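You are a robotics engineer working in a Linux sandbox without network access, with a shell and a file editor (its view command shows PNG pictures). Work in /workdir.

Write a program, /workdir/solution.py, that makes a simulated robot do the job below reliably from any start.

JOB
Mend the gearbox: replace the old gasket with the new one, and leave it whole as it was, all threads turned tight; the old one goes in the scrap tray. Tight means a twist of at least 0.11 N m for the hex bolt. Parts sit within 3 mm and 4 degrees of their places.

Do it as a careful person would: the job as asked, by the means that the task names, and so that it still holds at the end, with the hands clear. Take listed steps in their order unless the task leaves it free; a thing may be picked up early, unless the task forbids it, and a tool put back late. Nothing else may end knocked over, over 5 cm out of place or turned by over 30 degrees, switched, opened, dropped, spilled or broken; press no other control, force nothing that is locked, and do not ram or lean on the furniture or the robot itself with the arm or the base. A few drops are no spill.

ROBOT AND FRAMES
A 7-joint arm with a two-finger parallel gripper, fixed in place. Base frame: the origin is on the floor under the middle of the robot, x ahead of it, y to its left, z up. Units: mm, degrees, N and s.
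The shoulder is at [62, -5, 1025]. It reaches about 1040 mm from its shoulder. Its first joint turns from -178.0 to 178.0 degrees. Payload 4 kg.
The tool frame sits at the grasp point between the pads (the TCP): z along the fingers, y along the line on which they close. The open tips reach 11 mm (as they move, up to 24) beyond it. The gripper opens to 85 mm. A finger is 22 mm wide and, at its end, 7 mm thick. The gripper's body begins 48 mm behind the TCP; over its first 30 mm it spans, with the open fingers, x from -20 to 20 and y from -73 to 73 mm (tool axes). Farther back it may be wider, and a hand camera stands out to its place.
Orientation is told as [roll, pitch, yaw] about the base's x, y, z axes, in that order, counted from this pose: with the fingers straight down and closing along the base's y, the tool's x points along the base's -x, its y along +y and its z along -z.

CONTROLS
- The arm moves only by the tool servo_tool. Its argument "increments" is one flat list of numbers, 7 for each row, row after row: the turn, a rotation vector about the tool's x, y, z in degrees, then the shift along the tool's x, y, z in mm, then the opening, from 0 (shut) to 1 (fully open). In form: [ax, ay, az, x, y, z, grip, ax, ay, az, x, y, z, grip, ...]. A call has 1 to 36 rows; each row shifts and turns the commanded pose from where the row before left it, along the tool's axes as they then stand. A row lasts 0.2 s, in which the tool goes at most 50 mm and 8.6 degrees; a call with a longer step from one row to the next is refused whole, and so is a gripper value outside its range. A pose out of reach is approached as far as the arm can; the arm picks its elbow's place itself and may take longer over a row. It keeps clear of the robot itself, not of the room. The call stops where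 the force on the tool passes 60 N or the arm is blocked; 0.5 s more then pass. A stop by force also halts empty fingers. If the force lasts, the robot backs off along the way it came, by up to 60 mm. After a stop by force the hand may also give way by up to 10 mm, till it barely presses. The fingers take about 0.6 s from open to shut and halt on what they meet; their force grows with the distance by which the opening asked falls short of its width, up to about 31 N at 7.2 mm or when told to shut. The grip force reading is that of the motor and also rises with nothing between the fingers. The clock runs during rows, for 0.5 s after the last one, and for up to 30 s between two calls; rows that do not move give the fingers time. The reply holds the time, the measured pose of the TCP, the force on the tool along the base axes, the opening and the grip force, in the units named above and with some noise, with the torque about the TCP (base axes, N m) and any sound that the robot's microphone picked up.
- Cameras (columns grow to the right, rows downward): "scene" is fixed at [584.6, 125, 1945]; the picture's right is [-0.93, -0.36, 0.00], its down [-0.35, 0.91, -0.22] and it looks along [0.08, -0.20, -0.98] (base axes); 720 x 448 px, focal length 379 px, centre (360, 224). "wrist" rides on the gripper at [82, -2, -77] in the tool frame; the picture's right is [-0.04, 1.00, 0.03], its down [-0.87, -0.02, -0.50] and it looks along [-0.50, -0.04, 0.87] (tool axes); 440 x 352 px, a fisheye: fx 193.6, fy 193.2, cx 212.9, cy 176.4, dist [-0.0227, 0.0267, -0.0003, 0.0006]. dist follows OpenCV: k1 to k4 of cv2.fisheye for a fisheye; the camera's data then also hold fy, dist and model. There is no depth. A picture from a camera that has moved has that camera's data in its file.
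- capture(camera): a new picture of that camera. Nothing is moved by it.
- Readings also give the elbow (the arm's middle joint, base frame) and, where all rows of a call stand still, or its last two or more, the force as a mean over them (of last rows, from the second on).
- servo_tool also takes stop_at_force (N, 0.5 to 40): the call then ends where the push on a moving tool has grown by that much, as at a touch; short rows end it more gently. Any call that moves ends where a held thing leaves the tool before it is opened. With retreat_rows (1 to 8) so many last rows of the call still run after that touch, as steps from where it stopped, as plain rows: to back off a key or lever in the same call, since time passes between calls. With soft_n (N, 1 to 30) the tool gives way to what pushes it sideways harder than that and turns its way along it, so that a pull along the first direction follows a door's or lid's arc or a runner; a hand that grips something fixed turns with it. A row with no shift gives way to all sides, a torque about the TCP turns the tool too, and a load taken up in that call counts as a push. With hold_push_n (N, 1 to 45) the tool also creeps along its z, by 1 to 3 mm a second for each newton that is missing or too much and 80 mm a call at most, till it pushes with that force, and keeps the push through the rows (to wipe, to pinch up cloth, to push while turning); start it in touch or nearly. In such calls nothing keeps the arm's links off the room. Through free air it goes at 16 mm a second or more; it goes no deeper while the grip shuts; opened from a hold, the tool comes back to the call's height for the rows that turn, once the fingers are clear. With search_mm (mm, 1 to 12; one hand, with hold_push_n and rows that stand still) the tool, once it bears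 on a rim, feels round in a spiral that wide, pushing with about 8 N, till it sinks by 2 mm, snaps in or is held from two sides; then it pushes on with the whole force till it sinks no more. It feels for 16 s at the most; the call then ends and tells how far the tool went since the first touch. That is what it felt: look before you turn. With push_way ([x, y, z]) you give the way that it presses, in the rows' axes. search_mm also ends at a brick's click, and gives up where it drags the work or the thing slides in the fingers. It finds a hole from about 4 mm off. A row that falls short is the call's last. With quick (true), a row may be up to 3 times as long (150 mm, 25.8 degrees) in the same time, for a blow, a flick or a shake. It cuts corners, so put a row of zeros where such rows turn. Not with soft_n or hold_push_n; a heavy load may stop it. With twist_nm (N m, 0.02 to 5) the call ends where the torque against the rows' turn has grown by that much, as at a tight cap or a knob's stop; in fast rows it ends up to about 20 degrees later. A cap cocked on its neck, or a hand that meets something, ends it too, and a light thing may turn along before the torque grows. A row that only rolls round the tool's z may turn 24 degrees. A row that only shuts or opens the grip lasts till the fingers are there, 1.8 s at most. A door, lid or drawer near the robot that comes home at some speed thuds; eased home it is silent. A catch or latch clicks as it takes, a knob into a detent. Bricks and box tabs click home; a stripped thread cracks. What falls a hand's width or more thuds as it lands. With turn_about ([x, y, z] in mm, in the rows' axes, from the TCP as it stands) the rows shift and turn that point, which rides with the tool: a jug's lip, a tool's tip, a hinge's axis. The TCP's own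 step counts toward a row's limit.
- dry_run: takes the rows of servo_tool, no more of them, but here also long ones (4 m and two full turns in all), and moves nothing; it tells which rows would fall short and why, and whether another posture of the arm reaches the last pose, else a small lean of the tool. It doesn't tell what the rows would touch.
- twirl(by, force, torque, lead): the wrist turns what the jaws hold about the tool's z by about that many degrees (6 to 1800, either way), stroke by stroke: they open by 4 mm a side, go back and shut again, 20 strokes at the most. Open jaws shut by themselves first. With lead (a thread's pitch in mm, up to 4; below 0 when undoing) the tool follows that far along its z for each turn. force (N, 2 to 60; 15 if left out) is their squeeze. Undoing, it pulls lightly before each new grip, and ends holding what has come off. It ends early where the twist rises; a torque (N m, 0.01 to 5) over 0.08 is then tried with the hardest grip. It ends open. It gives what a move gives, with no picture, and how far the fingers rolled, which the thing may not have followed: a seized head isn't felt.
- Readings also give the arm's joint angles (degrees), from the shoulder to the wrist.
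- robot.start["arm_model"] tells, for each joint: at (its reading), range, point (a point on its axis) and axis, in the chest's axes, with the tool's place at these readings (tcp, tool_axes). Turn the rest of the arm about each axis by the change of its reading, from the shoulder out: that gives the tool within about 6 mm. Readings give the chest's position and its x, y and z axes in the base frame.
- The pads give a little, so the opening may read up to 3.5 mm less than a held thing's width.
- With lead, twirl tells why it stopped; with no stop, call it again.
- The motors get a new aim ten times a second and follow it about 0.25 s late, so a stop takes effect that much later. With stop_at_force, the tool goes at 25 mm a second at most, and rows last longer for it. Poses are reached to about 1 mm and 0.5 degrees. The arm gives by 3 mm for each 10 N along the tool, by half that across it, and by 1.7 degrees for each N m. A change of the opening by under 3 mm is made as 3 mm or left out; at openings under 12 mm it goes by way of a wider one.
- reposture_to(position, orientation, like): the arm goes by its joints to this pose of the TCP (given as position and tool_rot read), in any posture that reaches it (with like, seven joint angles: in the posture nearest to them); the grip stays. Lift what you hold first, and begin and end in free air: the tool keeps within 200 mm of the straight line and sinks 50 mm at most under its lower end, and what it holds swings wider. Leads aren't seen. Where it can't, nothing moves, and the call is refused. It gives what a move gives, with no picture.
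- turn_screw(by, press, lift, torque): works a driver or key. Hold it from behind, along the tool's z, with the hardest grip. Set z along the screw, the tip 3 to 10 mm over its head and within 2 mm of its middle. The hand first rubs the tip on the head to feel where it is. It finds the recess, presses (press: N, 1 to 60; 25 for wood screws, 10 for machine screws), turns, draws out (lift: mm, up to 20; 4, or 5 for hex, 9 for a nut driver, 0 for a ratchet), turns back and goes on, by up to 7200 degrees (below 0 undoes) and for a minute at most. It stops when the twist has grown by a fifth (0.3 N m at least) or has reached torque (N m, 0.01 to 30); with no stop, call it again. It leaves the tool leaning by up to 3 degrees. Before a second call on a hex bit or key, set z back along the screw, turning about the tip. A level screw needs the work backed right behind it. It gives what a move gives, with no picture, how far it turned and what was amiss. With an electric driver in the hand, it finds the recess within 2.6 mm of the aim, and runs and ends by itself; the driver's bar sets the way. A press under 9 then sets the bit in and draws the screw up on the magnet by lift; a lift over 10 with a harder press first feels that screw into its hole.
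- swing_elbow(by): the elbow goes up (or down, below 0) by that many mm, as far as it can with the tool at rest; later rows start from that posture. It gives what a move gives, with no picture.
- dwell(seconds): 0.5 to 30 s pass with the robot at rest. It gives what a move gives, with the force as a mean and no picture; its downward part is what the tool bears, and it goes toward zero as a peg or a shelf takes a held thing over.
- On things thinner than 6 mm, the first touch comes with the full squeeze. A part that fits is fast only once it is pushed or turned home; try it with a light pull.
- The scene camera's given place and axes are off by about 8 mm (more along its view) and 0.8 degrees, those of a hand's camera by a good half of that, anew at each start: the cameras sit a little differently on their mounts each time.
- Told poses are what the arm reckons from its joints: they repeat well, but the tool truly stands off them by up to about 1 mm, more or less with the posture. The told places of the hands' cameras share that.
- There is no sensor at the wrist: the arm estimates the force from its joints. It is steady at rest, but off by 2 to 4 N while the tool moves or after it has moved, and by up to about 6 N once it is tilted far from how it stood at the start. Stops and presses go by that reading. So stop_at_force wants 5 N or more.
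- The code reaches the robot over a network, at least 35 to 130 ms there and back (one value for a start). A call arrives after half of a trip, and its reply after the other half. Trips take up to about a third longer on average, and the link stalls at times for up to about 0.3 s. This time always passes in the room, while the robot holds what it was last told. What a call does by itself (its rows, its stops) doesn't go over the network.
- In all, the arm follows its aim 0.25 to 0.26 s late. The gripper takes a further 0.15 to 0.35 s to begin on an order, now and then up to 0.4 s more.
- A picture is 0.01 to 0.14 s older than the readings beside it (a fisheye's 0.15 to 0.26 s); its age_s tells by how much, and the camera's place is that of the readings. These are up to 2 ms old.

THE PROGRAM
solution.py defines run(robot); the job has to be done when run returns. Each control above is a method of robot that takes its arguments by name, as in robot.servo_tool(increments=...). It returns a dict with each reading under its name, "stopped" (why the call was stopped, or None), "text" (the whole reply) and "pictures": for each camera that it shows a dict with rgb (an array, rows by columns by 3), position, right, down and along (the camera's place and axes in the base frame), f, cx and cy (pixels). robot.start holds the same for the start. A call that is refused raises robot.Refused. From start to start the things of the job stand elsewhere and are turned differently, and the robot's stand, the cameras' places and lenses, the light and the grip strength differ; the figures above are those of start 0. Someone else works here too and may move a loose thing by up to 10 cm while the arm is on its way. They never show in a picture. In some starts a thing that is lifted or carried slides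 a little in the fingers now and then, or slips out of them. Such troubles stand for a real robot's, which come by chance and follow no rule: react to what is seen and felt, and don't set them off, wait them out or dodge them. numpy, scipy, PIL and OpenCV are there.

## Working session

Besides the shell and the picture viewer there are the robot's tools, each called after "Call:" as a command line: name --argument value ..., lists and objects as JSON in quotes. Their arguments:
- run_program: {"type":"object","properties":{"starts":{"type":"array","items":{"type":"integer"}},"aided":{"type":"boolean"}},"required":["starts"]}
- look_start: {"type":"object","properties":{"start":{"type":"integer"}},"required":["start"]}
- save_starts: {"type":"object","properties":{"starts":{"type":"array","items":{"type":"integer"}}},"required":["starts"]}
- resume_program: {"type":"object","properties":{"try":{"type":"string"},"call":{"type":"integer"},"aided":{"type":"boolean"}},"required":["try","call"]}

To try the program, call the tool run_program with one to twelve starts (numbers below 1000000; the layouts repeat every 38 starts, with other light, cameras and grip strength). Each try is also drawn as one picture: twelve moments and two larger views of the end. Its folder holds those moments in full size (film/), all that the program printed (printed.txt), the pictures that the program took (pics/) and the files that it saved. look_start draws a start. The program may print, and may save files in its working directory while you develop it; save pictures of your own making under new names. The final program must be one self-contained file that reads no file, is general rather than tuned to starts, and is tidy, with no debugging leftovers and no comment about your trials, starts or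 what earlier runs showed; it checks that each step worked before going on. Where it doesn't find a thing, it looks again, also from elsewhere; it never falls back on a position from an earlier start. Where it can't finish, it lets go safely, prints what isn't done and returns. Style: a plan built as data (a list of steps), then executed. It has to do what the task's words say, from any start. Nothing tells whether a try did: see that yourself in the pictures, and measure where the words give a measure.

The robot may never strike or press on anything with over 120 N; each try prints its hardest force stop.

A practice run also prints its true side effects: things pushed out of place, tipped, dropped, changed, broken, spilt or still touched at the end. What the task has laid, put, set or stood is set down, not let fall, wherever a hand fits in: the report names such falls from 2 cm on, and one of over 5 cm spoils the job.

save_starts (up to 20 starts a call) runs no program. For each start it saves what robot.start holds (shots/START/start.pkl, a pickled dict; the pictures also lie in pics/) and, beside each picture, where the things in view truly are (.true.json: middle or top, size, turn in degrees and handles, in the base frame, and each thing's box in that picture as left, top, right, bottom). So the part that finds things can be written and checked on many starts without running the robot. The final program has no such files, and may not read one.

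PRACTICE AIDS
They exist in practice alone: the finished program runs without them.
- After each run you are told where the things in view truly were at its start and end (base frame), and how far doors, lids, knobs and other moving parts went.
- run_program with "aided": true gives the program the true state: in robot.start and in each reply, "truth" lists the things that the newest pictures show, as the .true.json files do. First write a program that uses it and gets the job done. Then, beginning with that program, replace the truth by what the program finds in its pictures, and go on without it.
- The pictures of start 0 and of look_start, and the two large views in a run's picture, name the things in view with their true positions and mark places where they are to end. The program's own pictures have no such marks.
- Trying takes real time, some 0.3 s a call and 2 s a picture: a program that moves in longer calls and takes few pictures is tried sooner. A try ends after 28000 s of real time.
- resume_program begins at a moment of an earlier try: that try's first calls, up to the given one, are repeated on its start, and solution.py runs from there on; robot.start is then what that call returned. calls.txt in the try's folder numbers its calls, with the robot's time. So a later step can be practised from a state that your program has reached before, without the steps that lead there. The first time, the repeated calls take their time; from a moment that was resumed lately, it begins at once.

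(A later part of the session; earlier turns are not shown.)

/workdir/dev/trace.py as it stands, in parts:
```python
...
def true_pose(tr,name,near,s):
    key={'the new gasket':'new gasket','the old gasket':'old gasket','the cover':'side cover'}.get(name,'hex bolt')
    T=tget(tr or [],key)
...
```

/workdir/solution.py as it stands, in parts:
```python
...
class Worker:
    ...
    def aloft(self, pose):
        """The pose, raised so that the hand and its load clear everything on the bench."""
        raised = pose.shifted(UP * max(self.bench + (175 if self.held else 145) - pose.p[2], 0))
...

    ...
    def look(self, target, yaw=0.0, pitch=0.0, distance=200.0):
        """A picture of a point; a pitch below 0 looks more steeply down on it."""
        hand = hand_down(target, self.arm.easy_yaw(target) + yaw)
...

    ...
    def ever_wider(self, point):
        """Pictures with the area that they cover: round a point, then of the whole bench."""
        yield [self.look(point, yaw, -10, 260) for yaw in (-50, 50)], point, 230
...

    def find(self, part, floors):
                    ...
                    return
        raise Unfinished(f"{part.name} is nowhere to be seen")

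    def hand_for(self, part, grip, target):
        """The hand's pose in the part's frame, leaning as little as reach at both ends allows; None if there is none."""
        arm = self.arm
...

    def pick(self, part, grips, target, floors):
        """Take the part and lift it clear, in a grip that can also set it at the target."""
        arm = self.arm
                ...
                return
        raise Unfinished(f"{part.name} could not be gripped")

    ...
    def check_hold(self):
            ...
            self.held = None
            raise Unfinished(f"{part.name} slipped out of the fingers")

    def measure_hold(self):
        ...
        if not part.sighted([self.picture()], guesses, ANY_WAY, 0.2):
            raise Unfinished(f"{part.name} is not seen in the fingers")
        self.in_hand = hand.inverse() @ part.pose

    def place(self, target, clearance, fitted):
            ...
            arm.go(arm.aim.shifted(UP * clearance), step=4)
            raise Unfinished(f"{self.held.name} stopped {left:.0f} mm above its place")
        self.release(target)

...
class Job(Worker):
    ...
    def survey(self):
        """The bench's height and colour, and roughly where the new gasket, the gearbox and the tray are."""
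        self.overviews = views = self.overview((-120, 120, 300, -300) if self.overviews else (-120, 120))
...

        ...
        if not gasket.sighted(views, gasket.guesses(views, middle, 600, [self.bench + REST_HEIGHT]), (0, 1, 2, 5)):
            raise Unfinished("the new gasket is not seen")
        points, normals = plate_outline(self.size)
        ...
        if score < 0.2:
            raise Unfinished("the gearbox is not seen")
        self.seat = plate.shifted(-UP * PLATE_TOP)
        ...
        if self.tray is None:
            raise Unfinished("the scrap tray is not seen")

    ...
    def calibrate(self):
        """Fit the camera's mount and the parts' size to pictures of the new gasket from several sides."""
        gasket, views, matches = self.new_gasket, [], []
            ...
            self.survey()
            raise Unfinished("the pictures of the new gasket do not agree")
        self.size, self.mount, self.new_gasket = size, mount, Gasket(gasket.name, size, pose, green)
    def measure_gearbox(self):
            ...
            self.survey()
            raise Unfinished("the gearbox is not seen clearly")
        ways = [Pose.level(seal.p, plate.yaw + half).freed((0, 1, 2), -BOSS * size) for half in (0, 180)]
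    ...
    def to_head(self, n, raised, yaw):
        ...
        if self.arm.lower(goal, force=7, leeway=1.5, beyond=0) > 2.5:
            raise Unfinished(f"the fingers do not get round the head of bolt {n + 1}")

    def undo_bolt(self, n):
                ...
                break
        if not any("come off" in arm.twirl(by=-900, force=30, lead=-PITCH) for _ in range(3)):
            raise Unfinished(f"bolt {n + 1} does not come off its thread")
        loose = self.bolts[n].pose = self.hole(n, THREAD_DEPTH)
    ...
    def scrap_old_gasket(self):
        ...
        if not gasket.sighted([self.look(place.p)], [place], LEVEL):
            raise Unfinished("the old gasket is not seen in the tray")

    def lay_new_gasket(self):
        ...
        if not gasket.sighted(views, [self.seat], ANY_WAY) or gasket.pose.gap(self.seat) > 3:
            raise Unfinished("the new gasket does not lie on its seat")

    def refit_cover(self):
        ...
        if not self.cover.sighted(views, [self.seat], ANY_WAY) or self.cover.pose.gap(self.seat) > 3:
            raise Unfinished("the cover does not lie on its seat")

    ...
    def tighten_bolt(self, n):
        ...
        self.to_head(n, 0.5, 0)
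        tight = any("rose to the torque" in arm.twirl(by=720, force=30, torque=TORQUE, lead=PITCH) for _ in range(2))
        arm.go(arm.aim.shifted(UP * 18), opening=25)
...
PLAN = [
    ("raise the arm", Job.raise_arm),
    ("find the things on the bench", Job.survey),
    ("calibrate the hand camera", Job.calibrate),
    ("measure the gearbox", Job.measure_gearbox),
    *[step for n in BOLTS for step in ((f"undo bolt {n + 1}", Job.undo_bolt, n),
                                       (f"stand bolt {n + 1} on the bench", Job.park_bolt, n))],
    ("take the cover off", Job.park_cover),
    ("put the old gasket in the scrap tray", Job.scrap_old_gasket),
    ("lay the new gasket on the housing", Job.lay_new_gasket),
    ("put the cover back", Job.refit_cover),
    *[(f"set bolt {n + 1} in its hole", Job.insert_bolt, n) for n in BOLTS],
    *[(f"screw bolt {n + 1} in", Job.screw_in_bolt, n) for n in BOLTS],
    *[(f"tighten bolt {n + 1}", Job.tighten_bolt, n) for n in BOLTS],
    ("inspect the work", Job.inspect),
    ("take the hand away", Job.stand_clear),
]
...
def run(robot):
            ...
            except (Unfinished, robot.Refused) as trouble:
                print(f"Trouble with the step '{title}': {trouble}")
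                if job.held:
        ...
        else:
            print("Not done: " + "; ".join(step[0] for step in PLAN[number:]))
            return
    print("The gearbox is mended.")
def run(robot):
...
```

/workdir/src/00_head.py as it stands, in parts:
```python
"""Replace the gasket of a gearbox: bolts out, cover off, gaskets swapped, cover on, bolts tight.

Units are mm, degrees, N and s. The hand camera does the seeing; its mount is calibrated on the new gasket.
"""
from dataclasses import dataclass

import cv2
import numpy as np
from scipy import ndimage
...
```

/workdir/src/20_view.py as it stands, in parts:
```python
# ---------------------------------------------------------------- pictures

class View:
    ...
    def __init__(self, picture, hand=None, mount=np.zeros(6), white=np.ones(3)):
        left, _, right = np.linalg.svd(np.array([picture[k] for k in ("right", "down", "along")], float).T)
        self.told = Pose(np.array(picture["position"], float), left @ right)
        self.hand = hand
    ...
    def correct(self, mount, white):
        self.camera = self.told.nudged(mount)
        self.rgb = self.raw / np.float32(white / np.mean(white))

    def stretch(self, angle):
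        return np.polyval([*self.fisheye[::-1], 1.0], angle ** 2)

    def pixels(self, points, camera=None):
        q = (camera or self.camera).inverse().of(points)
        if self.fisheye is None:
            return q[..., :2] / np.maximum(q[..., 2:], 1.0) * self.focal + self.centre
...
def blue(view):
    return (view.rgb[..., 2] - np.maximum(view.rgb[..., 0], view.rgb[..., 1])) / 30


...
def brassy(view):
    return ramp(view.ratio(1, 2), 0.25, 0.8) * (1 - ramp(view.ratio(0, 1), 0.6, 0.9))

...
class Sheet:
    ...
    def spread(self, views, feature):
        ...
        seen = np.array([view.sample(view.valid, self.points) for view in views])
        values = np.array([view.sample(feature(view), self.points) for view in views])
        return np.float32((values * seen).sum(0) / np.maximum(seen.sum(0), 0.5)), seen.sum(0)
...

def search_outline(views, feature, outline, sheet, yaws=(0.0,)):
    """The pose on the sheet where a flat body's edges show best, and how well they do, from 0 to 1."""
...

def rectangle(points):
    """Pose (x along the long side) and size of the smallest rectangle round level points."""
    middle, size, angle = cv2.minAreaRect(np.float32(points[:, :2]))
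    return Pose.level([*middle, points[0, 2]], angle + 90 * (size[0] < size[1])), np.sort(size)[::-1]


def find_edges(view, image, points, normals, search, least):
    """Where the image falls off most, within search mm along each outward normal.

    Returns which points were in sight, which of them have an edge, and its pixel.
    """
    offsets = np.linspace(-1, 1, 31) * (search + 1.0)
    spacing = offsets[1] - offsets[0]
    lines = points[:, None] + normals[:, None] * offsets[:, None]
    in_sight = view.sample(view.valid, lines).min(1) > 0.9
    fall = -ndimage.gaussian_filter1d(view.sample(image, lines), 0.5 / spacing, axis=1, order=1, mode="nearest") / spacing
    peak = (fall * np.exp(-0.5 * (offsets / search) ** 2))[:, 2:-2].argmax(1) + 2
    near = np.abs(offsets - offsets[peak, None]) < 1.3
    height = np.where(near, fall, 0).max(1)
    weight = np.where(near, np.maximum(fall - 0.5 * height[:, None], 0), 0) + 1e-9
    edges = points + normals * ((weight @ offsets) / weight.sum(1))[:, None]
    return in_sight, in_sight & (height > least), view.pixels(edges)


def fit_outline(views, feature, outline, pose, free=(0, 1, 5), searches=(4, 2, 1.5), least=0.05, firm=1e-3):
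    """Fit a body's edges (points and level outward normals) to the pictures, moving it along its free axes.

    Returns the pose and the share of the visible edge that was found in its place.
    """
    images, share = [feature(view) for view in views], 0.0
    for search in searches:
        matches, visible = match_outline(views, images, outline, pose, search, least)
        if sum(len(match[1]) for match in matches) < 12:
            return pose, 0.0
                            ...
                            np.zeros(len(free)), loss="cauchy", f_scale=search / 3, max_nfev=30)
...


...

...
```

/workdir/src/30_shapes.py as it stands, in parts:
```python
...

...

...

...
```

View /workdir/tmp/a.png

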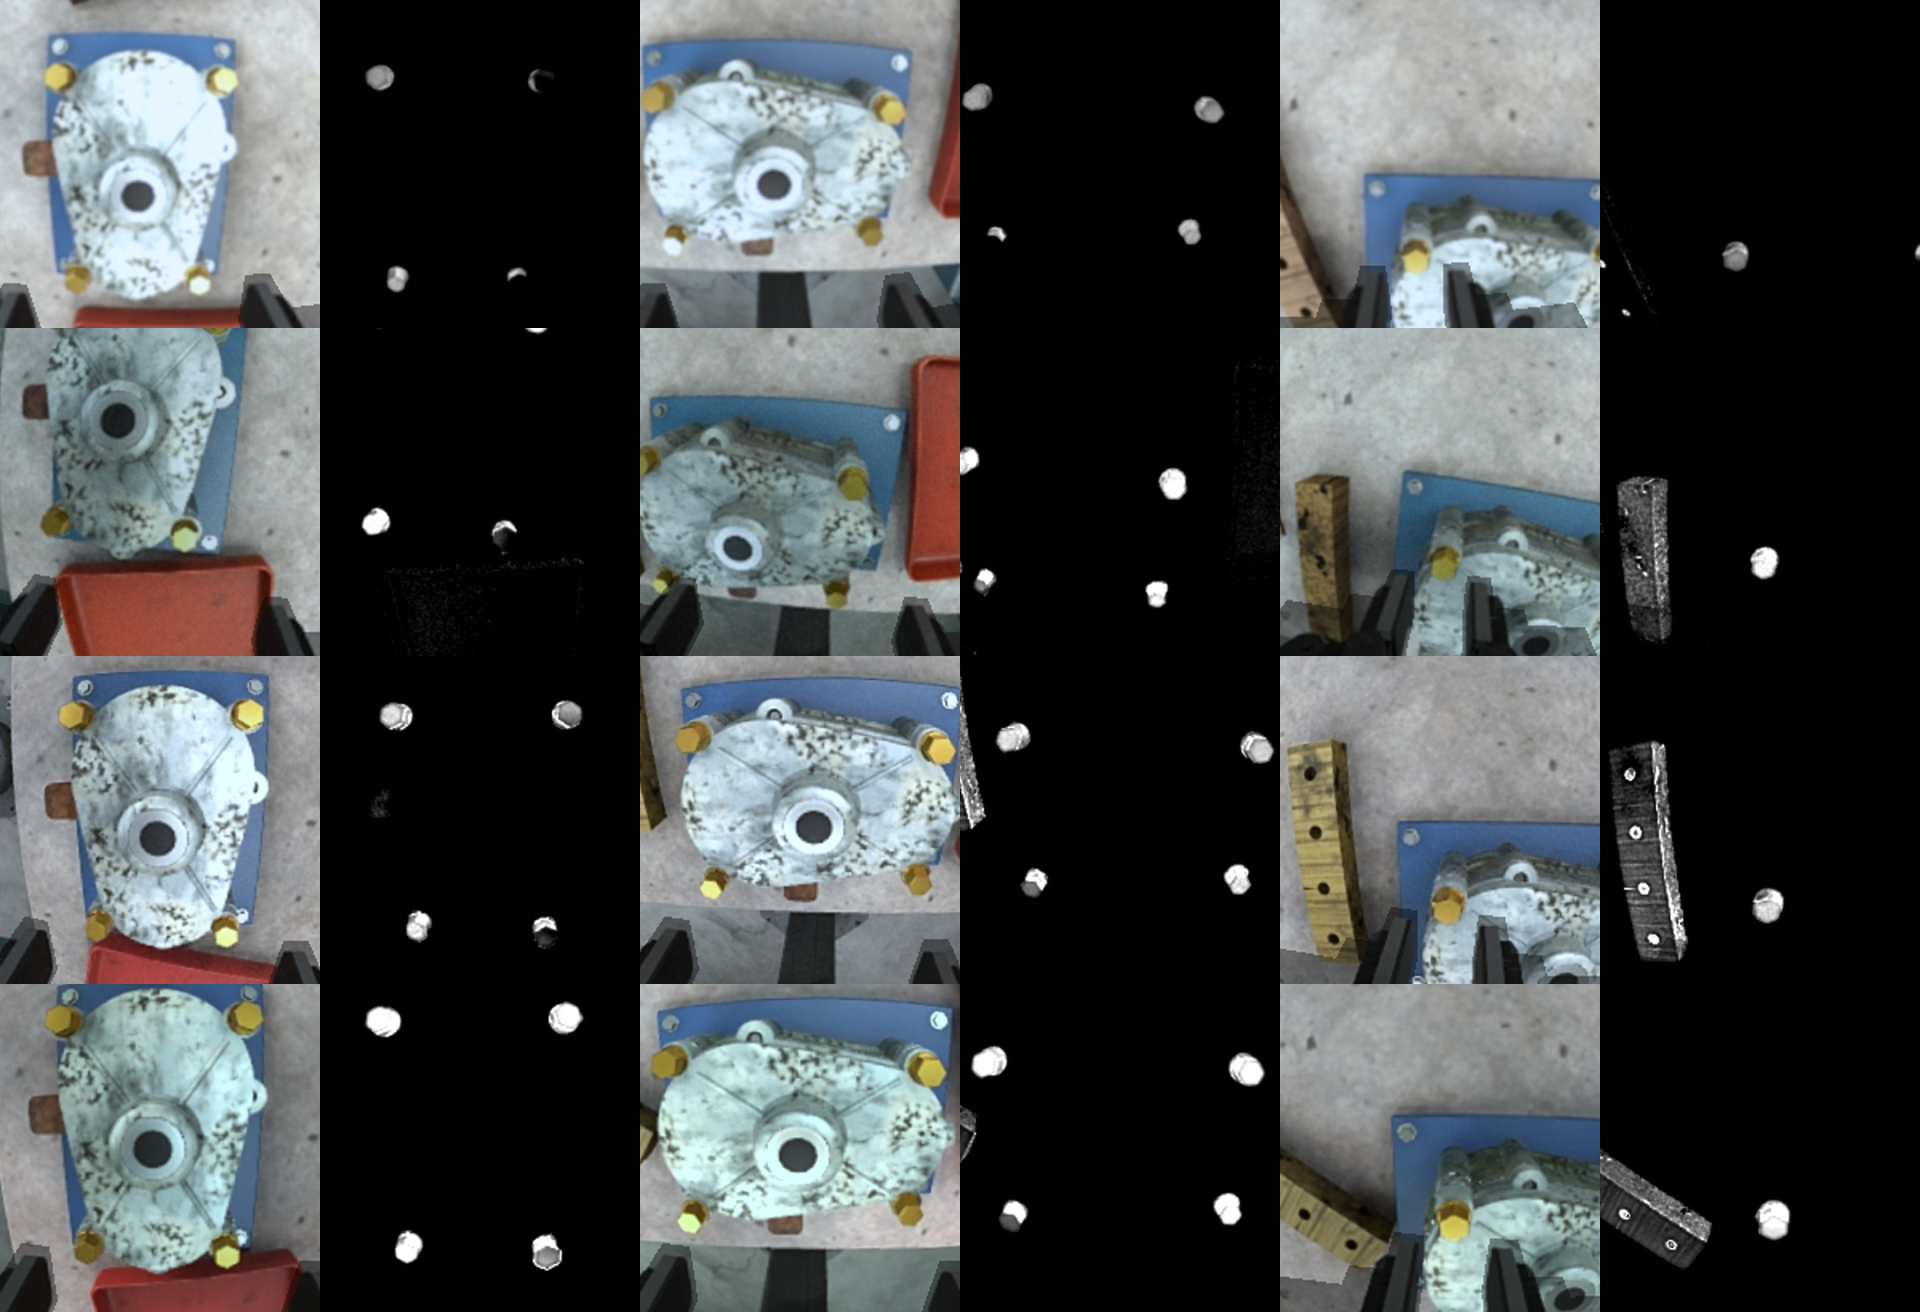

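```bash
cd /workdir && mkdir -p old1 && cp src/*.py old1/ && python3 - <<'E'
import re
s=open('src/20_view.py').read()
head=s[:s.index('def search_outline')]
head=head.replace('''        self.rgb = self.raw / np.float32(white / np.mean(white))
''','''        self.rgb = self.raw / np.float32(white / np.mean(white))
        self.images = {}

    def image(self, feature):
        if feature not in self.images:
            self.images[feature] = np.float32(feature(self))
        return self.images[feature]
''')
head=head.replace('''    return (view.rgb[..., 2] - np.maximum(view.rgb[..., 0], view.rgb[..., 1])) / 30
''','''    return 2 * np.minimum(view.ratio(2, 0), 0.4 + 2 * view.ratio(2, 1))
''')
head=head.replace("ramp(view.ratio(1, 2), 0.25, 0.8)","ramp(view.ratio(1, 2), 0.1, 0.55)")
head=head.replace("view.sample(feature(view), self.points)","view.sample(view.image(feature), self.points)")
head+='''def rectangle(points):
    """Pose (x along the long side) and size of the smallest rectangle round level points."""
    middle, size, angle = cv2.minAreaRect(np.float32(points[:, :2]))
    return Pose.level([*middle, points[0, 2]], angle + 90 * (size[0] < size[1])), np.sort(size)[::-1]


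@dataclass(frozen=True)
class Outline:
    """An edge across which a feature falls off: level outward normals, and one or more rims of points."""
    feature: Callable
    normals: np.ndarray
    rims: np.ndarray

    def seen_from(self, eye):
        """For each normal, the point of the rim that stands out farthest."""
        out = ((self.rims - eye) * self.normals).sum(-1) / (eye[2] - self.rims[..., 2])
        return self.rims[out.argmax(0), np.arange(len(self.normals))]


def search_outlines(views, outlines, sheet, yaws):
    """The level pose on the sheet where a body's edges show best, and how well they do, from 0 to 1."""
    half = int(max(apart(outline.rims, np.zeros(3)).max() for outline in outlines) / sheet.cell) + 1
    falls = [falling_ways(views, outline.feature, sheet, outline.rims[..., 2].mean()) for outline in outlines]
    best = None, -1.0
    for yaw in yaws:
        spin, score = turn(UP * yaw).T, 0.0
        for outline, fall in zip(outlines, falls):
            columns, rows = np.int32(np.round(outline.rims.mean(0) @ spin / sheet.cell))[:, :2].T + half
            for image, part in zip(fall, (outline.normals @ spin).T):
                template = np.zeros((2 * half + 1,) * 2, np.float32)
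                np.add.at(template, (rows, columns), part / len(part) / len(outlines))
                score = score + cv2.filter2D(image, -1, template, borderType=cv2.BORDER_CONSTANT)
        if score.max() > best[1]:
            best = Pose.level(sheet.points.reshape(-1, 3)[score.argmax()], yaw), score.max()
    return best


def falling_ways(views, feature, sheet, height):
    """The x and y parts of the direction in which the feature falls off, at a height above the sheet."""
    falls, count = 0.0, 0.0
    for view in views:
        points = sheet.points + UP * height
        image = cv2.GaussianBlur(view.sample(view.image(feature), points), (0, 0), 1.5 / sheet.cell)
        seen = cv2.erode(view.sample(view.valid, points), np.ones((5, 5)))
        fall = -np.array(np.gradient(image, sheet.cell)[::-1])
        falls, count = falls + seen * fall / (np.linalg.norm(fall, axis=0) + 0.05), count + seen
    return np.float32(falls / np.maximum(count, 1.0))


'''
fe=s[s.index('def find_edges'):s.index('def fit_outline')].replace(', search, least)',', search)').replace('(height > least)','(height > 0.05)')
head+=fe+'''def match_outlines(views, outlines, pose, search):
    """Pairs of a body's edge points and the pixels of edges near them; also how many points were in sight."""
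    matches, visible = [], 0
    for view, outline in product(views, outlines):
        points, normals = outline.seen_from(pose.inverse().of(view.camera.p)), outline.normals
        in_sight, found, pixels = find_edges(view, view.image(outline.feature), pose.of(points), normals @ pose.R.T, search)
        along = unit(view.pixels(pose.of(points + 0.1 * np.cross(UP, normals))) - view.pixels(pose.of(points)))
        matches.append((view, points[found], pixels[found], along[found][:, ::-1] * [1, -1]))
        visible += in_sight.sum()
    return matches, visible


'''+s[s.index('def edge_misses'):]+'''def fit_outlines(views, outlines, pose, free, firm=0.05):
    """Fit a body's edges to the pictures, moving it along its free axes; firm holds it to the pose given.

    Returns the pose and the share of the visible edge that was found in its place.
    """
    share = 0.0
    for search in (6, 3, 2, 1.5):
        matches, visible = match_outlines(views, outlines, pose, search)
        if sum(len(match[1]) for match in matches) < 12:
            return pose, 0.0
        fit = least_squares(lambda values: np.r_[edge_misses(matches, pose.freed(free, values)), firm * values],
                            np.zeros(len(free)), loss="cauchy", f_scale=search / 3, max_nfev=30)
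        pose = pose.freed(free, fit.x)
        share = np.sum(np.abs(edge_misses(matches, pose)) < 1.0) / visible
    return pose, share


'''
open('src/20_view.py','w').write(head)
s=open('src/00_head.py').read()
s=s.replace('from dataclasses import dataclass\n','from dataclasses import dataclass\nfrom itertools import product\nfrom typing import Callable\n')
s=s.replace('bolts out, cover off','bolts undone, cover off')
open('src/00_head.py','w').write(s)
s=open('src/30_shapes.py').read()
s=s[:s.index('def gasket_outline')]
s=s.replace("# A bolt's frame is at its tip, z toward the head. All lengths","# All lengths")
s=s.replace("BOLT_LENGTH, HEAD_WIDTH, TIGHT_TIP, THREAD_DEPTH, PITCH = 42.0, 13.0, -9.6, 7.0, 1.25","HEAD_WIDTH, HEAD_TOP, BOLT_TIP, THREAD_DEPTH, PITCH = 13.0, 32.4, -9.6, 7.0, 1.25  # heights of a tight bolt")
s=s.replace("BAND_WIDTH, TAB_WIDTH, GASKET_THICKNESS = 7.9, 22.8, 1.5","BAND_WIDTH, GASKET_THICKNESS, TAB_WIDTH, TAB_END = 7.9, 1.5, 22.8, np.array([-9.7, -72.9, 0])")
s+='''def gasket_outline(size, colour):
    points = Sheet(np.zeros(3), 95, 1.5).points.reshape(-1, 3)
    points = points[np.abs(gasket_distance(points)) < 0.5]
    normals = unit(np.stack([gasket_distance(points + e) - gasket_distance(points - e) for e in 0.05 * np.eye(3)], -1))
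    return Outline(colour, normals, size * (points - normals * gasket_distance(points)[:, None])[None])


def round_outline(size, feature, middles, rims):
    """Upright round things, with rims of the given heights and radii."""
    normals = np.tile(heading(np.arange(0, 360, 10)), (len(middles), 1))
    middles = np.repeat(middles, 36, axis=0)
    return Outline(feature, normals, size * np.array([middles + UP * z + radius * normals for z, radius in rims]))


def seal_outline(size):
    return round_outline(size, dark, [BOSS], [(0, SEAL_RADIUS)])


def heads_outline(size, holes=BOLT_HOLES, rise=0.0):
    return round_outline(size, brassy, holes + UP * rise / size, [(COVER_HEIGHT + 0.5, 7.9), (HEAD_TOP, 6.8)])


def plate_outline(size):
    points, normals = [], []
    for quarter in range(4):
        normal, out, half = heading(90 * quarter), PLATE_HALVES[quarter % 2], PLATE_HALVES[1 - quarter % 2] - 15
        points += [at_height(BOSS, PLATE_TOP) + normal * out + np.cross(UP, normal) * along for along in np.linspace(-half, half, 40)]
        normals += [normal] * 40
    return Outline(blue, np.array(normals), size * np.array([points]))


'''
open('src/30_shapes.py','w').write(s)
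E
cat > src/40_parts.py <<'E'
# ---------------------------------------------------------------- the loose parts

LEVEL, UPRIGHT, ANY_WAY = (0, 1, 5), (0, 1, 2, 5), range(6)


@dataclass(frozen=True)
class Grip:
    """Where the pads take a part, how far the tips reach past that point, and the hand's yaw in the part's frame."""
    point: np.ndarray
    depth: float
    yaw: float
    opening: float
    width: float
    play: float


class Part:
    """Something that is carried; pose is where it was last seen."""

    def __init__(self, name, size, pose):
        self.name, self.size, self.pose = name, size, pose

    def fit(self, views, pose, free, firm):
        return fit_outlines(views, self.outlines(pose), pose, free, firm)

    def sighted(self, views, guesses, free, firm=0.05):
        """Fit the part to the pictures from each guess and keep the best, if that is good enough."""
        fits = []
        for guess in guesses:
            fits.append(self.fit(views, guess, free, firm))
            if fits[-1][1] > 0.7:
                break
        pose, share = max(fits, key=lambda fit: fit[1])
        if share > 0.5:
            self.pose = pose
        return share > 0.5

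    def guesses(self, views, middle, half, heights):
        """The likeliest level pose at each of the heights, within half mm of the middle."""
        places = [Pose.level(at_height(middle, z)) for z in heights]
        found = [search_outlines(views, self.outlines(place), Sheet(place.p, half, 2.5), range(0, 360, 4)) for place in places]
        return [pose for pose, _ in sorted(found, key=lambda hit: -hit[1])]


class Gasket(Part):
    height = 0.0

    def __init__(self, name, size, pose, colour):
        super().__init__(name, size, pose)
        self.outline = gasket_outline(size, colour)

    def outlines(self, pose):
        return [self.outline]

    def tab_shows(self, views, pose):
        """How much of its colour there is at the place of the tab, in the picture that shows it best."""
        points = pose.of(self.size * Sheet(TAB_END + [0, 6, 0], 3, 1).points)
        return max(np.median(view.sample(view.image(self.outline.feature) * view.valid, points)) for view in views)

    def grips(self, by_tab):
        tab = [Grip(self.size * (TAB_END + [0, 11, 0]), 5.5, yaw, 36, TAB_WIDTH * self.size, 3.5) for yaw in (90, -90)]
        band = [Grip(self.size * np.array([x, side * (41.05 - 0.1794 * x), 0]), 4.5, yaw - side * 10.2, 18,
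                     BAND_WIDTH * self.size, 2.5)
                for x, side in ((15, 1), (18, -1), (28, 1), (3, 1), (30, -1)) for yaw in (0, 180)]
        return tab if by_tab else band + tab


class Cover(Part):
    """The cover with the undone bolts, which stay in its holes."""
    height = HEAD_TOP

    def __init__(self, name, size, seat):
        super().__init__(name, size, seat)
        self.seat = seat

    def outlines(self, pose):
        """The bolts hang by their heads, unless they stand on their threads or on the bench."""
        tip = BOLT_TIP * self.size
        support = tip + THREAD_DEPTH if apart(pose.p, self.seat.p) < 5 else -HOUSING_HEIGHT * self.size
        rise = np.clip(self.seat.p[2] + support - pose.p[2] - tip, 0, -tip)
        return [seal_outline(self.size), heads_outline(self.size, rise=rise)]

    def guesses(self, views, middle, half, heights):
        return [pose.turned(UP * angle, pose.of(BOSS * self.size))
                for pose in super().guesses(views, middle, half, heights) for angle in (0, 180)]

    def grips(self):
        """Across the cover first: held so, it bears a push on the gasket's tab."""
        return [Grip(self.size * BOSS - 6 * UP, 8, yaw, 68, BOSS_WIDTH * self.size, 4) for yaw in (180, 0, -90, 90)]


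E
cat > src/50_job.py <<'E'
# ---------------------------------------------------------------- seeing, picking and placing

SIGHT = unit([-0.31, -0.035, 0.95])  # in the tool's axes: the middle of what the hand camera sees past the fingers
REST_HEIGHT, TRAY_FLOOR, TRAY_RIM = 17.5, 4.0, 30.0


class HeldFast(Unfinished):
    """A gripped part did not come away."""


class Worker:
    def __init__(self, robot):
        self.arm = Arm(robot)
        self.camera_place = self.arm.pose.inverse().of(robot.start["pictures"]["wrist"]["position"])
        self.mount, self.white = np.zeros(6), np.ones(3)
        self.bench = None
        self.held = self.grip = self.in_hand = self.refuge = None

    def picture(self):
        picture = self.arm.robot.capture(camera="wrist")["pictures"]["wrist"]
        view = View(picture, self.arm.pose, self.mount, self.white)
        view.hide_gripper(self.arm.width)
        return view

    def aloft(self, pose):
        """The pose, raised so that the hand and its load clear everything on the bench."""
        raised = pose.shifted(UP * max(self.bench + (165 if self.held else 145) - pose.p[2], 0))
        return self.arm.leaned(raised, raised.p, spare=8)

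    def travel(self, goal, opening=None):
        arm = self.arm
        near = apart(arm.aim.p, goal.p) < 15 and arm.aim.shifted(goal.p - arm.aim.p).gap(goal) < 15
        way = [] if near else [self.aloft(arm.aim), self.aloft(goal)]
        stopped = arm.hover(*way, goal, opening=0 if self.held else opening)
        if self.held:
            self.check_hold()
        if stopped:
            raise Unfinished(stopped)

    def look(self, target, yaw=0.0, pitch=0.0, distance=200.0):
        """A picture of a point; a pitch below 0 looks more steeply down on it."""
        hand = hand_down(target, self.arm.easy_yaw(target) + yaw)
        hand = hand.turned(hand.R[:, 1] * pitch)
        hand = self.arm.leaned(hand.freed((0, 1, 2), -self.camera_place - SIGHT * distance), target)
        self.travel(self.aloft(hand), FULL_OPENING)
        return self.picture()

    def overview(self, sides):
        views = []
        for side in sides:
            hand = hand_down(self.arm.shoulder + [500, side, 65], 180).turned([0, -25, 0])
            if self.bench is not None:
                self.arm.go(self.aloft(self.arm.aim))
            self.arm.hover(hand, opening=0 if self.held else FULL_OPENING)
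            views.append(self.picture())
        return views

    def ever_wider(self, point):
        """Pictures with the area that they cover: round a point, then of the whole bench."""
        yield [self.look(point, yaw, -10, 260) for yaw in (-50, 50)], point, 230
        for side in sorted((-280, 0, 280), key=lambda y: abs(y - point[1])):
            yield self.overview((side - 60, side + 60)), self.arm.shoulder + [640, side, 0], 320

    def find(self, part):
        heights = self.bench + np.array([GASKET_THICKNESS, REST_HEIGHT, 35, HOUSING_HEIGHT * part.size])
        for views, middle, half in self.ever_wider(at_height(part.pose.p, self.bench + 20)):
            if part.sighted(views, part.guesses(views, middle, half, heights), ANY_WAY, 0.3):
                views = [self.look(part.pose.p, yaw) for yaw in (70, -70)]
                if part.sighted(views, [part.pose], ANY_WAY):
                    return
        raise Unfinished(f"{part.name} is nowhere to be seen")

    def hand_for(self, part, grip, target):
        """The hand's pose in the part's frame, leaning as little as reach at both ends allows; None if there is none."""
        arm = self.arm
        upright = hand_down(grip.point + UP * (tip_reach(grip.width) - grip.depth), grip.yaw)
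        outward = part.pose.R.T @ np.cross(unit(at_height(part.pose.of(grip.point) - arm.shoulder, 0)), UP)
        for angle in np.arange(0.0, 36.0):
            axes = [upright.R[:, 1], -upright.R[:, 1]] + [outward] * int(isinstance(part, Gasket) and angle < 15)
            for axis in axes:
                hand = upright.turned(axis * angle, grip.point).shifted(UP * 0.08 * angle)
                if all(arm.reaches(end @ hand) for end in (part.pose, target)):
                    return hand
        return None

    def pick(self, part, grips, target):
        """Take the part and lift it clear, in a grip that can also set it at the target."""
        for grip in grips:
            hand = self.approach(part, grip, target)
            if hand is not None and self.grasp(part, grip, hand):
                return
        raise Unfinished(f"{part.name} could not be gripped")

    def approach(self, part, grip, target):
        """Bring the open fingers over the part, following it if it has been moved; returns what hand_for does."""
        for _ in range(3):
            hand, expected = self.hand_for(part, grip, target), part.pose
            if hand is None:
                return None
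            self.travel((expected @ hand).shifted(UP * 32), grip.opening)
            if part.sighted([self.picture()], [expected], LEVEL) and part.pose.gap(expected) < 5:
                return hand
            self.find(part)
        raise Unfinished(f"{part.name} is not seen under the hand")

    def grasp(self, part, grip, hand):
        arm, goal = self.arm, part.pose @ hand
        arm.go(goal.shifted(UP * (grip.depth + 10)), step=8)
        gripped = arm.lower(goal, force=6, leeway=1.5, beyond=0) < 2.0 and abs(arm.jaws(0) - grip.width) < grip.play
        if gripped:
            self.held, self.grip, self.in_hand, self.refuge = part, grip, arm.pose.inverse() @ part.pose, part.pose
            stopped = arm.go(goal.shifted(UP * 32), step=4, stop_at_force=15)
            self.check_hold()
            if not stopped:
                return True
            arm.go(goal, step=2)
            self.release(self.refuge)
            raise HeldFast(f"{part.name} does not come away")
        arm.jaws(grip.opening)
        arm.go(goal.shifted(UP * 32), step=8)
        return False

    def check_hold(self):
        part = self.held
        part.pose = self.arm.pose @ self.in_hand
        if self.arm.width < 2:
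            self.held = None
            raise Unfinished(f"{part.name} slipped out of the fingers")

    def measure_hold(self):
        """See how the held part sits in the fingers, between which it may have slid or swung; returns the picture."""
        self.check_hold()
        part, hand, view = self.held, self.arm.pose, self.picture()
        pads = hand.of([0, 0, 18])
        guesses = [part.pose.turned(hand.R[:, 1] * swung, pads).shifted(hand.R @ [across, 0, along])
                   for swung in (0, -8, 8, -16, 16) for along in (0, 6) for across in (0, -6, 6)]
        if not part.sighted([view], guesses, ANY_WAY, 0.2):
            raise Unfinished(f"{part.name} is not seen in the fingers")
        self.in_hand = hand.inverse() @ part.pose
        return view

    def carry(self, target, clearance):
        """Bring the held part over the target; returns a picture from there."""
        self.travel(self.aloft(target @ self.in_hand.inverse()))
        self.measure_hold()
        self.travel(target.shifted(UP * clearance) @ self.in_hand.inverse())
        return self.measure_hold()

    def set_down(self, target, fitted=0.0):
        """Lower the held part onto the target and let go. One that is fitted on pins has to get that near to it."""
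        arm, goal = self.arm, target @ self.in_hand.inverse()
        arm.go(goal.shifted(UP * (arm.aim.p[2] - goal.p[2] - 3)), step=3)
        left = arm.lower(goal, force=6, leeway=4, beyond=6)
        if fitted and left > fitted:
            left = arm.feel_in(goal, push=7)
        self.check_hold()
        if left > (fitted or 12):
            arm.go(arm.aim.shifted(UP * 20), step=4)
            raise Unfinished(f"{self.held.name} stopped {left:.0f} mm above its place")
        self.release(target)

    def release(self, place):
        self.held.pose, self.held = place, None
        self.arm.jaws(self.grip.opening)
        self.arm.hover(self.arm.aim.shifted(UP * 30), step=8)

    def empty_hand(self):
        """After trouble: set what is still held down where it is safe."""
        if self.held:
            goal = self.refuge @ self.in_hand.inverse()
            self.arm.hover(self.aloft(self.arm.aim), self.aloft(goal))
            self.arm.lower(goal, force=6, leeway=4, beyond=6)
            self.release(self.refuge)


# ---------------------------------------------------------------- the steps of the job

class Job(Worker):
    def __init__(self, robot):
        super().__init__(robot)
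        self.size, self.seat, self.tray, self.tray_size = 1.03, None, None, None
        self.new_gasket = self.old_gasket = self.cover = None
        self.overviews = []

    def raise_arm(self):
        self.arm.reposture(hand_down(self.arm.shoulder + [390, 0, 75], 180), [0, 15, 0, 80, 0, 85, 0])

    def survey(self):
        """The bench's height and colour, and roughly where the new gasket, the gearbox and the tray are."""
        self.overviews = views = self.overview((-120, 120, 300, -300) if self.overviews else (-120, 120))
        middle = self.arm.shoulder + [660, 0, 0]

        def likeness(z):
            sheets = [view.sample(view.raw, Sheet(at_height(middle, z), 250, 4).points) for view in views[:2]]
            first, second = (np.tanh((cv2.GaussianBlur(s, (0, 0), 1) - cv2.GaussianBlur(s, (0, 0), 4)) / 3) for s in sheets)
            return np.mean(first * second)

        self.bench = max(middle[2] - np.arange(100.0, 400.0, 3.0), key=likeness)
        middle = at_height(middle, self.bench)
        self.white = np.median(views[0].sample(views[0].raw, Sheet(middle, 220, 4).points), axis=(0, 1))
        for view in views:
            view.correct(self.mount, self.white)
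        gasket = self.new_gasket = Gasket("the new gasket", self.size, None, green)
        if not gasket.sighted(views, gasket.guesses(views, middle, 600, [self.bench + REST_HEIGHT]), UPRIGHT):
            raise Unfinished("the new gasket is not seen")
        sheet = Sheet(middle + UP * HOUSING_HEIGHT * self.size, 450, 3)
        self.seat, score = search_outlines(views, self.gearbox_outlines(), sheet, range(0, 180, 3))
        if score < 0.2:
            raise Unfinished("the gearbox is not seen")
        if not self.tray_sighted(views, middle, 600):
            raise Unfinished("the scrap tray is not seen")

    def gearbox_outlines(self):
        return [plate_outline(self.size), seal_outline(self.size), heads_outline(self.size)]

    def tray_sighted(self, views, middle, half):
        sheet = Sheet(at_height(middle, self.bench + TRAY_RIM), half, 2.5)
        for patch in sheet.patches(sheet.spread(views, red)[0] > 0.3, bridge=25)[:4]:
            pose, (length, width) = rectangle(patch)
            if 140 < width <= length < 300 and len(patch) * sheet.cell ** 2 > 0.7 * length * width:
                self.tray, self.tray_size = pose, np.array([length, width])
                return True
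        return False

    def calibrate(self):
        """Fit the camera's mount and the parts' size to pictures of the new gasket from several sides."""
        gasket, views, matches = self.new_gasket, [], []
        for yaw, pitch, distance in ((-100, 0, 205), (0, 30, 230), (0, 0, 240), (100, 0, 205)):
            views.append(self.look(gasket.pose.p, yaw, pitch, distance))
        views += self.overviews
        pose, size, mount = gasket.pose, gasket.size, self.mount
        for view in views:
            if gasket.sighted([view], gasket.guesses([view], pose.p, 130, [pose.p[2]]), UPRIGHT):
                matches += match_outlines([view], [gasket.outline], gasket.pose, 1.5)[0]
        for search in (5, 3, 2, 2):
            fit = least_squares(
                lambda x: np.r_[edge_misses(matches, pose.freed(UPRIGHT, x[:4]), 1 + x[4] / 100, x[5:]), x[5:] * MOUNT_FIRMNESS],
                np.r_[np.zeros(5), mount], loss="soft_l1", f_scale=0.3).x
            pose, size, mount = pose.freed(UPRIGHT, fit[:4]), size * (1 + fit[4] / 100), fit[5:]
            for view in views:
                view.correct(mount, self.white)
            matches = match_outlines(views, [gasket_outline(size, green)], pose, search)[0]
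        shares = [np.sum(np.abs(edge_misses([match], pose)) < 0.7) / len(gasket.outline.normals) for match in matches]
        if min(shares[:4]) < 0.6 or max(shares[4:]) < 0.5:
            self.survey()
            raise Unfinished("the pictures of the new gasket do not agree")
        self.size, self.mount, self.new_gasket = size, mount, Gasket(gasket.name, size, pose, green)

    def measure_gearbox(self):
        """The gasket's seat, from the base plate, the shaft seal and the bolts; the old tab tells which way round it is."""
        size, outlines = self.size, self.gearbox_outlines()
        old = self.old_gasket = Gasket("the old gasket", size, None, rusty)
        views = [self.look(self.seat.of(UP * COVER_HEIGHT), yaw, pitch, 170)
                 for yaw, pitch in ((90, 5), (0, 25), (0, -5), (-90, 5))]
        rough, _ = search_outlines(views, outlines, Sheet(self.seat.p, 170, 2), range(0, 180, 2))
        ways = [rough.turned(UP * angle, rough.of(BOSS * size)) for angle in (0, 180)]
        seat, share = fit_outlines(views, outlines, max(ways, key=lambda way: old.tab_shows(views, way)), UPRIGHT)
        if share < 0.4:
            self.survey()
            raise Unfinished("the gearbox is not seen clearly")
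        self.seat = old.pose = seat
        self.bench = seat.p[2] - HOUSING_HEIGHT * size
        self.cover = Cover("the cover", size, seat)

    def to_head(self, n, rise, yaw):
        """Bring the open fingers round the head of a bolt that stands this far above tight."""
        top = self.seat.of(self.size * (BOLT_HOLES[n] + UP * HEAD_TOP)) + UP * rise
        goal = hand_down(top + UP * (tip_reach(HEAD_WIDTH) - 6), self.arm.easy_yaw(top) + yaw)
        self.travel(goal.shifted(UP * 18), 25)
        if self.arm.lower(goal, force=7, leeway=1.5, beyond=0) > 2.5:
            raise Unfinished(f"the fingers do not get round the head of bolt {n + 1}")

    def leave_head(self):
        self.arm.jaws(25)
        self.arm.go(self.arm.aim.shifted(UP * 18))

    def undo_bolt(self, n, rise=0.0):
        """Turn a bolt off its thread; it stays in its hole in the cover."""
        arm = self.arm
        self.to_head(n, rise, -STROKE / 2)
        for _ in range(int((THREAD_DEPTH - rise - 0.5) / PITCH * 360 / STROKE)):
            if arm.spin(-1, 25):
                break
        free = any("come off" in arm.twirl(by=-900, force=30, lead=-PITCH) for _ in range(3))
        self.leave_head()
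        if not free:
            raise Unfinished(f"bolt {n + 1} does not come off its thread")

    def free_place(self):
        """The nearest place for the cover on the bare bench behind the gearbox."""
        outward = unit(at_height(self.seat.p - self.arm.shoulder, 0))
        middle = at_height(self.seat.p + 150 * outward, self.bench)
        view, sheet = self.look(middle, 0, -20, 300), Sheet(middle, 330, 3)
        rgb = np.log(cv2.GaussianBlur(view.sample(view.rgb, sheet.points), (0, 0), 1) + 6)
        free = (np.ptp(rgb, axis=-1) < 0.28) & (rgb.mean(-1) > np.log(0.4 * self.white.mean()))
        free &= (view.sample(view.valid, sheet.points) > 0.9) & ((sheet.points - self.seat.p) @ outward > -40)
        free &= (np.abs(self.seat.inverse().of(sheet.points)[..., :2]) > self.size * np.array(PLATE_HALVES)).any(-1)
        room = ndimage.distance_transform_edt(np.pad(free, 1))[1:-1, 1:-1] * sheet.cell
        if room.max() < 80:
            raise Unfinished("there is no room for the cover on the bench")
        places = sheet.points[room >= min(room.max(), 95)]
        place = places[apart(places, self.arm.shoulder).argmin()]
        return Pose.level(place, bearing(place - self.arm.shoulder))

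    def find_tray(self):
        """Returns the pictures that show it."""
        for views, middle, half in self.ever_wider(self.tray.p):
            if self.tray_sighted(views, middle, half):
                return views
        raise Unfinished("the scrap tray is not seen")

    def tray_is_below(self, view):
        """Whether what shows of the tray's place, past the held part, is still all tray."""
        edge = 1.08 * self.old_gasket.outline.rims[0]
        view.hide(self.held.pose.of([edge, edge + UP * self.held.height]))
        points = self.tray.of(Sheet(np.zeros(3), 1, 0.02).points * [*(self.tray_size / 2 - 10), 0])
        seen = view.sample(view.valid, points) > 0.9
        return np.mean(view.sample(view.image(red), points)[seen] > 0.3) > 0.85

    def in_tray(self, skew=0.0):
        """The pose of a gasket that lies in the middle of the tray, turned by skew from its length."""
        yaw = self.seat.yaw + wrap(self.tray.yaw - self.seat.yaw, 180) + skew
        edge = Pose.level(np.zeros(3), yaw - self.tray.yaw).of(self.old_gasket.outline.rims[0])
        middle = self.tray.of(-(edge.min(0) + edge.max(0)) / 2)
        return Pose.level(at_height(middle, self.bench + TRAY_FLOOR + GASKET_THICKNESS), yaw)

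    def take_cover_off(self):
        self.find_tray()
        try:
            self.move_cover_aside(self.free_place())
        except HeldFast:
            for n in BOLTS:
                self.undo_bolt(n, THREAD_DEPTH - 1)
            raise

    def move_cover_aside(self, place):
        cover = self.cover
        self.pick(cover, cover.grips(), place)
        self.refuge = place
        self.travel(self.aloft(self.arm.aim))
        view = self.measure_hold()
        for push in (15, 22, 30):
            if self.old_gasket.tab_shows([view], cover.pose) > TAB_SHOWS:
                view = self.peel_into_tray(push)
        self.carry(place, 22)
        self.set_down(place)
        if not cover.sighted([self.picture()], [place], LEVEL):
            self.find(cover)

    def peel_into_tray(self, push):
        """Lever a clinging gasket off the held cover by pressing its tab on the tray's floor; returns a picture after it."""
        arm = self.arm
        for skew, tilt in product((0, -20, 20, -40, 40), (10, 15, 20, 25)):
            flat = self.in_tray(skew)
            tilted = flat.turned(flat.R[:, 0] * tilt, flat.of(self.size * TAB_END))
            if arm.reaches(tilted @ self.in_hand.inverse()):
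                break
        if not self.tray_is_below(self.carry(tilted, 42)):
            raise Unfinished("the scrap tray is no longer where it was")
        goal = tilted @ self.in_hand.inverse()
        arm.go(goal.shifted(UP * 38), goal.shifted(UP * 6), step=4, stop_at_force=10)
        arm.go(goal.shifted(-UP * push), step=1.5, stop_at_force=push)
        arm.hover(goal.shifted(UP * 42), step=2.5)
        return self.measure_hold()

    def old_gasket_is_scrapped(self):
        gasket, views = self.old_gasket, self.find_tray()
        guesses = gasket.guesses(views, self.tray.p, 170, [self.in_tray().p[2]])
        if not gasket.sighted(views, guesses, ANY_WAY, 0.3):
            return False
        edge = self.tray.inverse().of(gasket.pose.of(gasket.outline.rims[0]))
        return (np.abs(edge[:, :2]) < self.tray_size / 2).all()

    def scrap_old_gasket(self):
        gasket = self.old_gasket
        if self.old_gasket_is_scrapped():
            return
        self.find(self.cover)
        if gasket.tab_shows([self.look(self.cover.pose.p)], self.cover.pose) > TAB_SHOWS:
            self.move_cover_aside(self.cover.pose)
        else:
            place = self.in_tray()
            self.pick(gasket, gasket.grips(True), place)
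            if not self.tray_is_below(self.carry(place, 35)):
                self.find_tray()
                place = self.in_tray()
                self.carry(place, 35)
            self.set_down(place)
        if not self.old_gasket_is_scrapped():
            raise Unfinished("the old gasket is not seen in the tray")

    def lay_new_gasket(self):
        gasket = self.new_gasket
        self.pick(gasket, gasket.grips(gasket.pose.p[2] > self.bench + 35), self.seat)
        self.carry(self.seat, 18)
        self.set_down(self.seat, fitted=5.5)
        views = [self.look(self.seat.p, yaw, 0, 180) for yaw in (50, -50)]
        if not gasket.sighted(views, [self.seat], ANY_WAY) or gasket.pose.gap(self.seat) > 3:
            raise Unfinished("the new gasket does not lie on its seat")

    def refit_cover(self):
        self.pick(self.cover, self.cover.grips(), self.seat)
        self.carry(self.seat, 22)
        self.set_down(self.seat, fitted=3)
        views = [self.look(self.seat.of(UP * COVER_HEIGHT), yaw, 0, 170) for yaw in (70, -70)]
        if not self.cover.sighted(views, [self.seat], ANY_WAY) or self.cover.pose.gap(self.seat) > 3:
            raise Unfinished("the cover does not lie on its seat")

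    def screw_in_bolt(self, n):
        self.to_head(n, THREAD_DEPTH, STROKE / 2)
        for _ in range(6):
            if self.arm.spin(1, 25):
                break
        self.leave_head()

    def tighten_bolt(self, n):
        self.to_head(n, 0.5, 0)
        tight = any("rose to the torque" in self.arm.twirl(by=720, force=30, torque=TORQUE, lead=PITCH) for _ in range(2))
        self.leave_head()
        if not tight:
            raise Unfinished(f"bolt {n + 1} does not come tight")

    def inspect(self):
        views = [self.look(self.seat.of(UP * COVER_HEIGHT), yaw, pitch, 170) for yaw, pitch in ((90, 5), (0, 25), (-90, 5))]

    def stand_clear(self):
        self.travel(hand_down(self.arm.shoulder + [390, 0, 75], 180), FULL_OPENING)


MOUNT_FIRMNESS = np.array([0.1, 0.1, 0.1, 1, 1, 1])
TAB_SHOWS = 0.4
TORQUE = 0.16
BOLTS = range(len(BOLT_HOLES))
PLAN = [
    ("raise the arm", Job.raise_arm),
    ("find the things on the bench", Job.survey),
    ("calibrate the hand camera", Job.calibrate),
    ("measure the gearbox", Job.measure_gearbox),
    *[(f"undo bolt {n + 1}", Job.undo_bolt, n) for n in BOLTS],
    ("take the cover off", Job.take_cover_off),
    ("put the old gasket in the scrap tray", Job.scrap_old_gasket),
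    ("lay the new gasket on the housing", Job.lay_new_gasket),
    ("put the cover back", Job.refit_cover),
    *[(f"screw bolt {n + 1} in", Job.screw_in_bolt, n) for n in BOLTS],
    *[(f"tighten bolt {n + 1}", Job.tighten_bolt, n) for n in BOLTS],
    ("inspect the work", Job.inspect),
    ("take the hand away", Job.stand_clear),
]
ATTEMPTS = 3


def run(robot):
    job = Job(robot)
    for number, (title, action, *arguments) in enumerate(PLAN):
        for _ in range(ATTEMPTS):
            try:
                action(job, *arguments)
                break
            except (Unfinished, robot.Refused) as trouble:
                print(f"Trouble with the step '{title}': {trouble}")
                job.empty_hand()
        else:
            print("Not done: " + "; ".join(step[0] for step in PLAN[number:number + 1]))
            return
    print("The gearbox is mended.")
E
cat > tmp/t4.py <<'E'
exec(open('/workdir/dev/env.py').read())
from multiprocessing import Pool
cv2.setNumThreads(1)
class R: pass
LOG=[]
_so=search_outlines
def search_outlines(v,o,*a):
    r=_so(v,o,*a)
    if len(o)==3: LOG.append('sc %.2f'%r[1])
    return r
_fo=fit_outlines
def fit_outlines(v,o,*a):
    r=_fo(v,o,*a)
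    if len(o)==3: LOG.append('sh %.2f'%r[1])
    return r
exec(os.environ.get('X','')) if (os:=__import__('os')) else 0
runs=[a for a in sys.argv[1:] if a!='-v'] or [f'012_start{s}' for s in range(1,7)]+[f'019_start{s}' for s in (7,8,9,10,12,20,21,24)]
def one(run):
    global it
    LOG.clear()
    L=read(run); S=shots(run); r=R(); r.start=L[0][2]; j=Job(r); it=iter(S); V=[]
    def nxt(*a,**k):
        tag,p,rd,tr,n=next(it); V.append(mk(p,rd,mount=j.mount,white=j.white)); return V[-1]
    j.overview=lambda sides:[nxt() for _ in sides]; j.look=nxt
    TT=sum((s[3] for s in S[:10]),[]); T=lambda n:tget(TT,n)[0]
    try:
        t0=time.process_time(); j.survey(); t1=time.process_time(); c=T('side cover'); s=c['size'][0]/155.8
        F=Pose.level([*c['centre'][:2],(c['centre'][2]+sum(c['foot_top_z']))/3-20*s],c['yaw']).nudged([-5.75*s,-3.2*s,0,0,0,0]); e0=j.seat.p-F.p
        j.calibrate(); t2=time.process_time()
        if not run.startswith('012'): it=iter([x for x in S if x[0].startswith('measure')])
        j.measure_gearbox(); 
        return np.r_[j.seat.p-F.p,wrap(j.seat.yaw-F.yaw),100*(j.size-s)],' '.join(map(str,(run,np.round(e0),'seat',np.round(j.seat.p-F.p,1),round(j.seat.yaw-F.yaw,1),'s %.3f %.3f'%(j.size,s),'mount',np.round(j.mount,1),*LOG,'tab %.2f %.2f'%(j.old_gasket.tab_shows(V[-4:],j.seat),j.old_gasket.tab_shows(V[-4:],j.seat.turned(UP*180))),np.round([t1-t0,t2-t1,time.process_time()-t2]))))
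    except Unfinished as e: return np.zeros(5),f'{run} {e} {LOG}'
with Pool(7) as p: out=p.map(one,runs)
if '-v' in sys.argv: print(*[o[1] for o in out],sep='\n')
E=np.array([o[0] for o in out]); print('mean',E.mean(0),'std',E.std(0))
E
nproc; OMP_NUM_THREADS=1 python3 tmp/t4.py -v
```

```text
2
012_start1 [ 1.  7. 12.] seat [ 0.9 -0.3  1.7] -0.1 s 1.009 1.008 mount [ 6.  -0.7  5.2 -0.3  0.4 -0.3] sc 0.45 sc 0.38 sh 0.77 tab 0.89 0.06 [3. 1. 1.]
012_start2 [ 3. -2.  2.] seat [ 0.6  0.  -0.4] -0.2 s 1.031 1.033 mount [-1.7  2.2  1.1  0.1  0.1  0.4] sc 0.39 sc 0.48 sh 0.65 tab 1.00 0.01 [3. 1. 1.]
012_start3 [-4. -5.  7.] seat [-0.3 -0.3 -0.5] -0.4 s 1.014 1.021 mount [-2.6 -5.   5.  -0.4 -0.1 -0.1] sc 0.48 sc 0.46 sh 0.76 tab 1.00 0.02 [3. 1. 1.]
012_start4 [ 1. -3.  1.] seat [0.1 0.4 0.1] -0.2 s 1.056 1.053 mount [ 2.5  1.6  0.7  0.1 -0.3  0. ] sc 0.50 sc 0.53 sh 0.63 tab 0.71 -0.06 [3. 1. 1.]
012_start5 [-6. -5. -1.] seat [-0.2 -0.4  1.6] 0.1 s 1.014 1.014 mount [-2.4 -3.8 -4.3  0.5  0.2 -0. ] sc 0.52 sc 0.53 sh 0.76 tab 1.00 -0.02 [3. 1. 1.]
012_start6 [2. 9. 6.] seat [ 0.1  0.3 -0.4] 0.2 s 1.006 1.001 mount [ 3.1  1.8 -0.   0.1  0.9  0.2] sc 0.41 sc 0.47 sh 0.56 tab 1.00 0.04 [3. 1. 1.]
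019_start7 [ 4. -1.  5.] seat [ 0.6  1.2 -1. ] 0.2 s 1.030 1.027 mount [-4.3  2.1  0.8 -0.1  0.4  0.4] sc 0.48 sc 0.51 sh 0.76 tab 0.78 -0.06 [3. 1. 1.]
019_start8 [-3.  2. -1.] seat [-0.1 -0.4 -0. ] -0.1 s 1.012 1.014 mount [ 0.7 -1.9 -2.1 -0.   0.4 -0. ] sc 0.53 sc 0.51 sh 0.73 tab 1.00 0.01 [3. 1. 1.]
019_start9 [-2.  6. 11.] seat [ 0.4  1.4 -1. ] 0.1 s 1.021 1.027 mount [ 2.  -1.2  5.1 -0.2  0.2 -0.5] sc 0.45 sc 0.35 sh 0.70 tab 0.99 0.06 [3. 1. 1.]
019_start10 [ 1. -2. 10.] seat [0.7 1.1 0.9] -0.2 s 1.038 1.033 mount [-0.7  2.   9.4  0.3 -0.  -0.1] sc 0.55 sc 0.43 sh 0.72 tab 0.79 -0.02 [3. 1. 1.]
019_start12 [ 3. -3.  3.] seat [ 0.3  0.1 -0.5] -0.4 s 1.010 1.014 mount [-1.7  0.1 -0.7 -0.6  0.1 -0.2] sc 0.49 sc 0.54 sh 0.70 tab 0.98 0.15 [3. 1. 1.]
019_start20 [-6. -2.  2.] seat [-0.2 -1.5 -2. ] 0.3 s 1.003 1.008 mount [ 1.5 -2.8 -1.2  0.2 -0.2 -0. ] sc 0.39 sc 0.51 sh 0.53 tab 0.77 0.06 [3. 1. 1.]
019_start21 [ 3. -0. -0.] seat [-0.4 -0.6 -1.5] -0.2 s 1.048 1.046 mount [-1.3  1.6 -2.6 -0.4  0.4  0.2] sc 0.44 sc 0.51 sh 0.70 tab 0.64 -0.02 [3. 1. 1.]
019_start24 [0. 6. 9.] seat [-0.1 -0.6  0. ] -0.1 s 1.052 1.053 mount [ 5.2  1.   5.9 -0.4  0.1  0.2] sc 0.44 sc 0.41 sh 0.70 tab 1.00 0.01 [3. 1. 1.]
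mean [ 0.19  0.03 -0.2  -0.08 -0.05] std [0.4  0.77 1.03 0.22 0.36]
```

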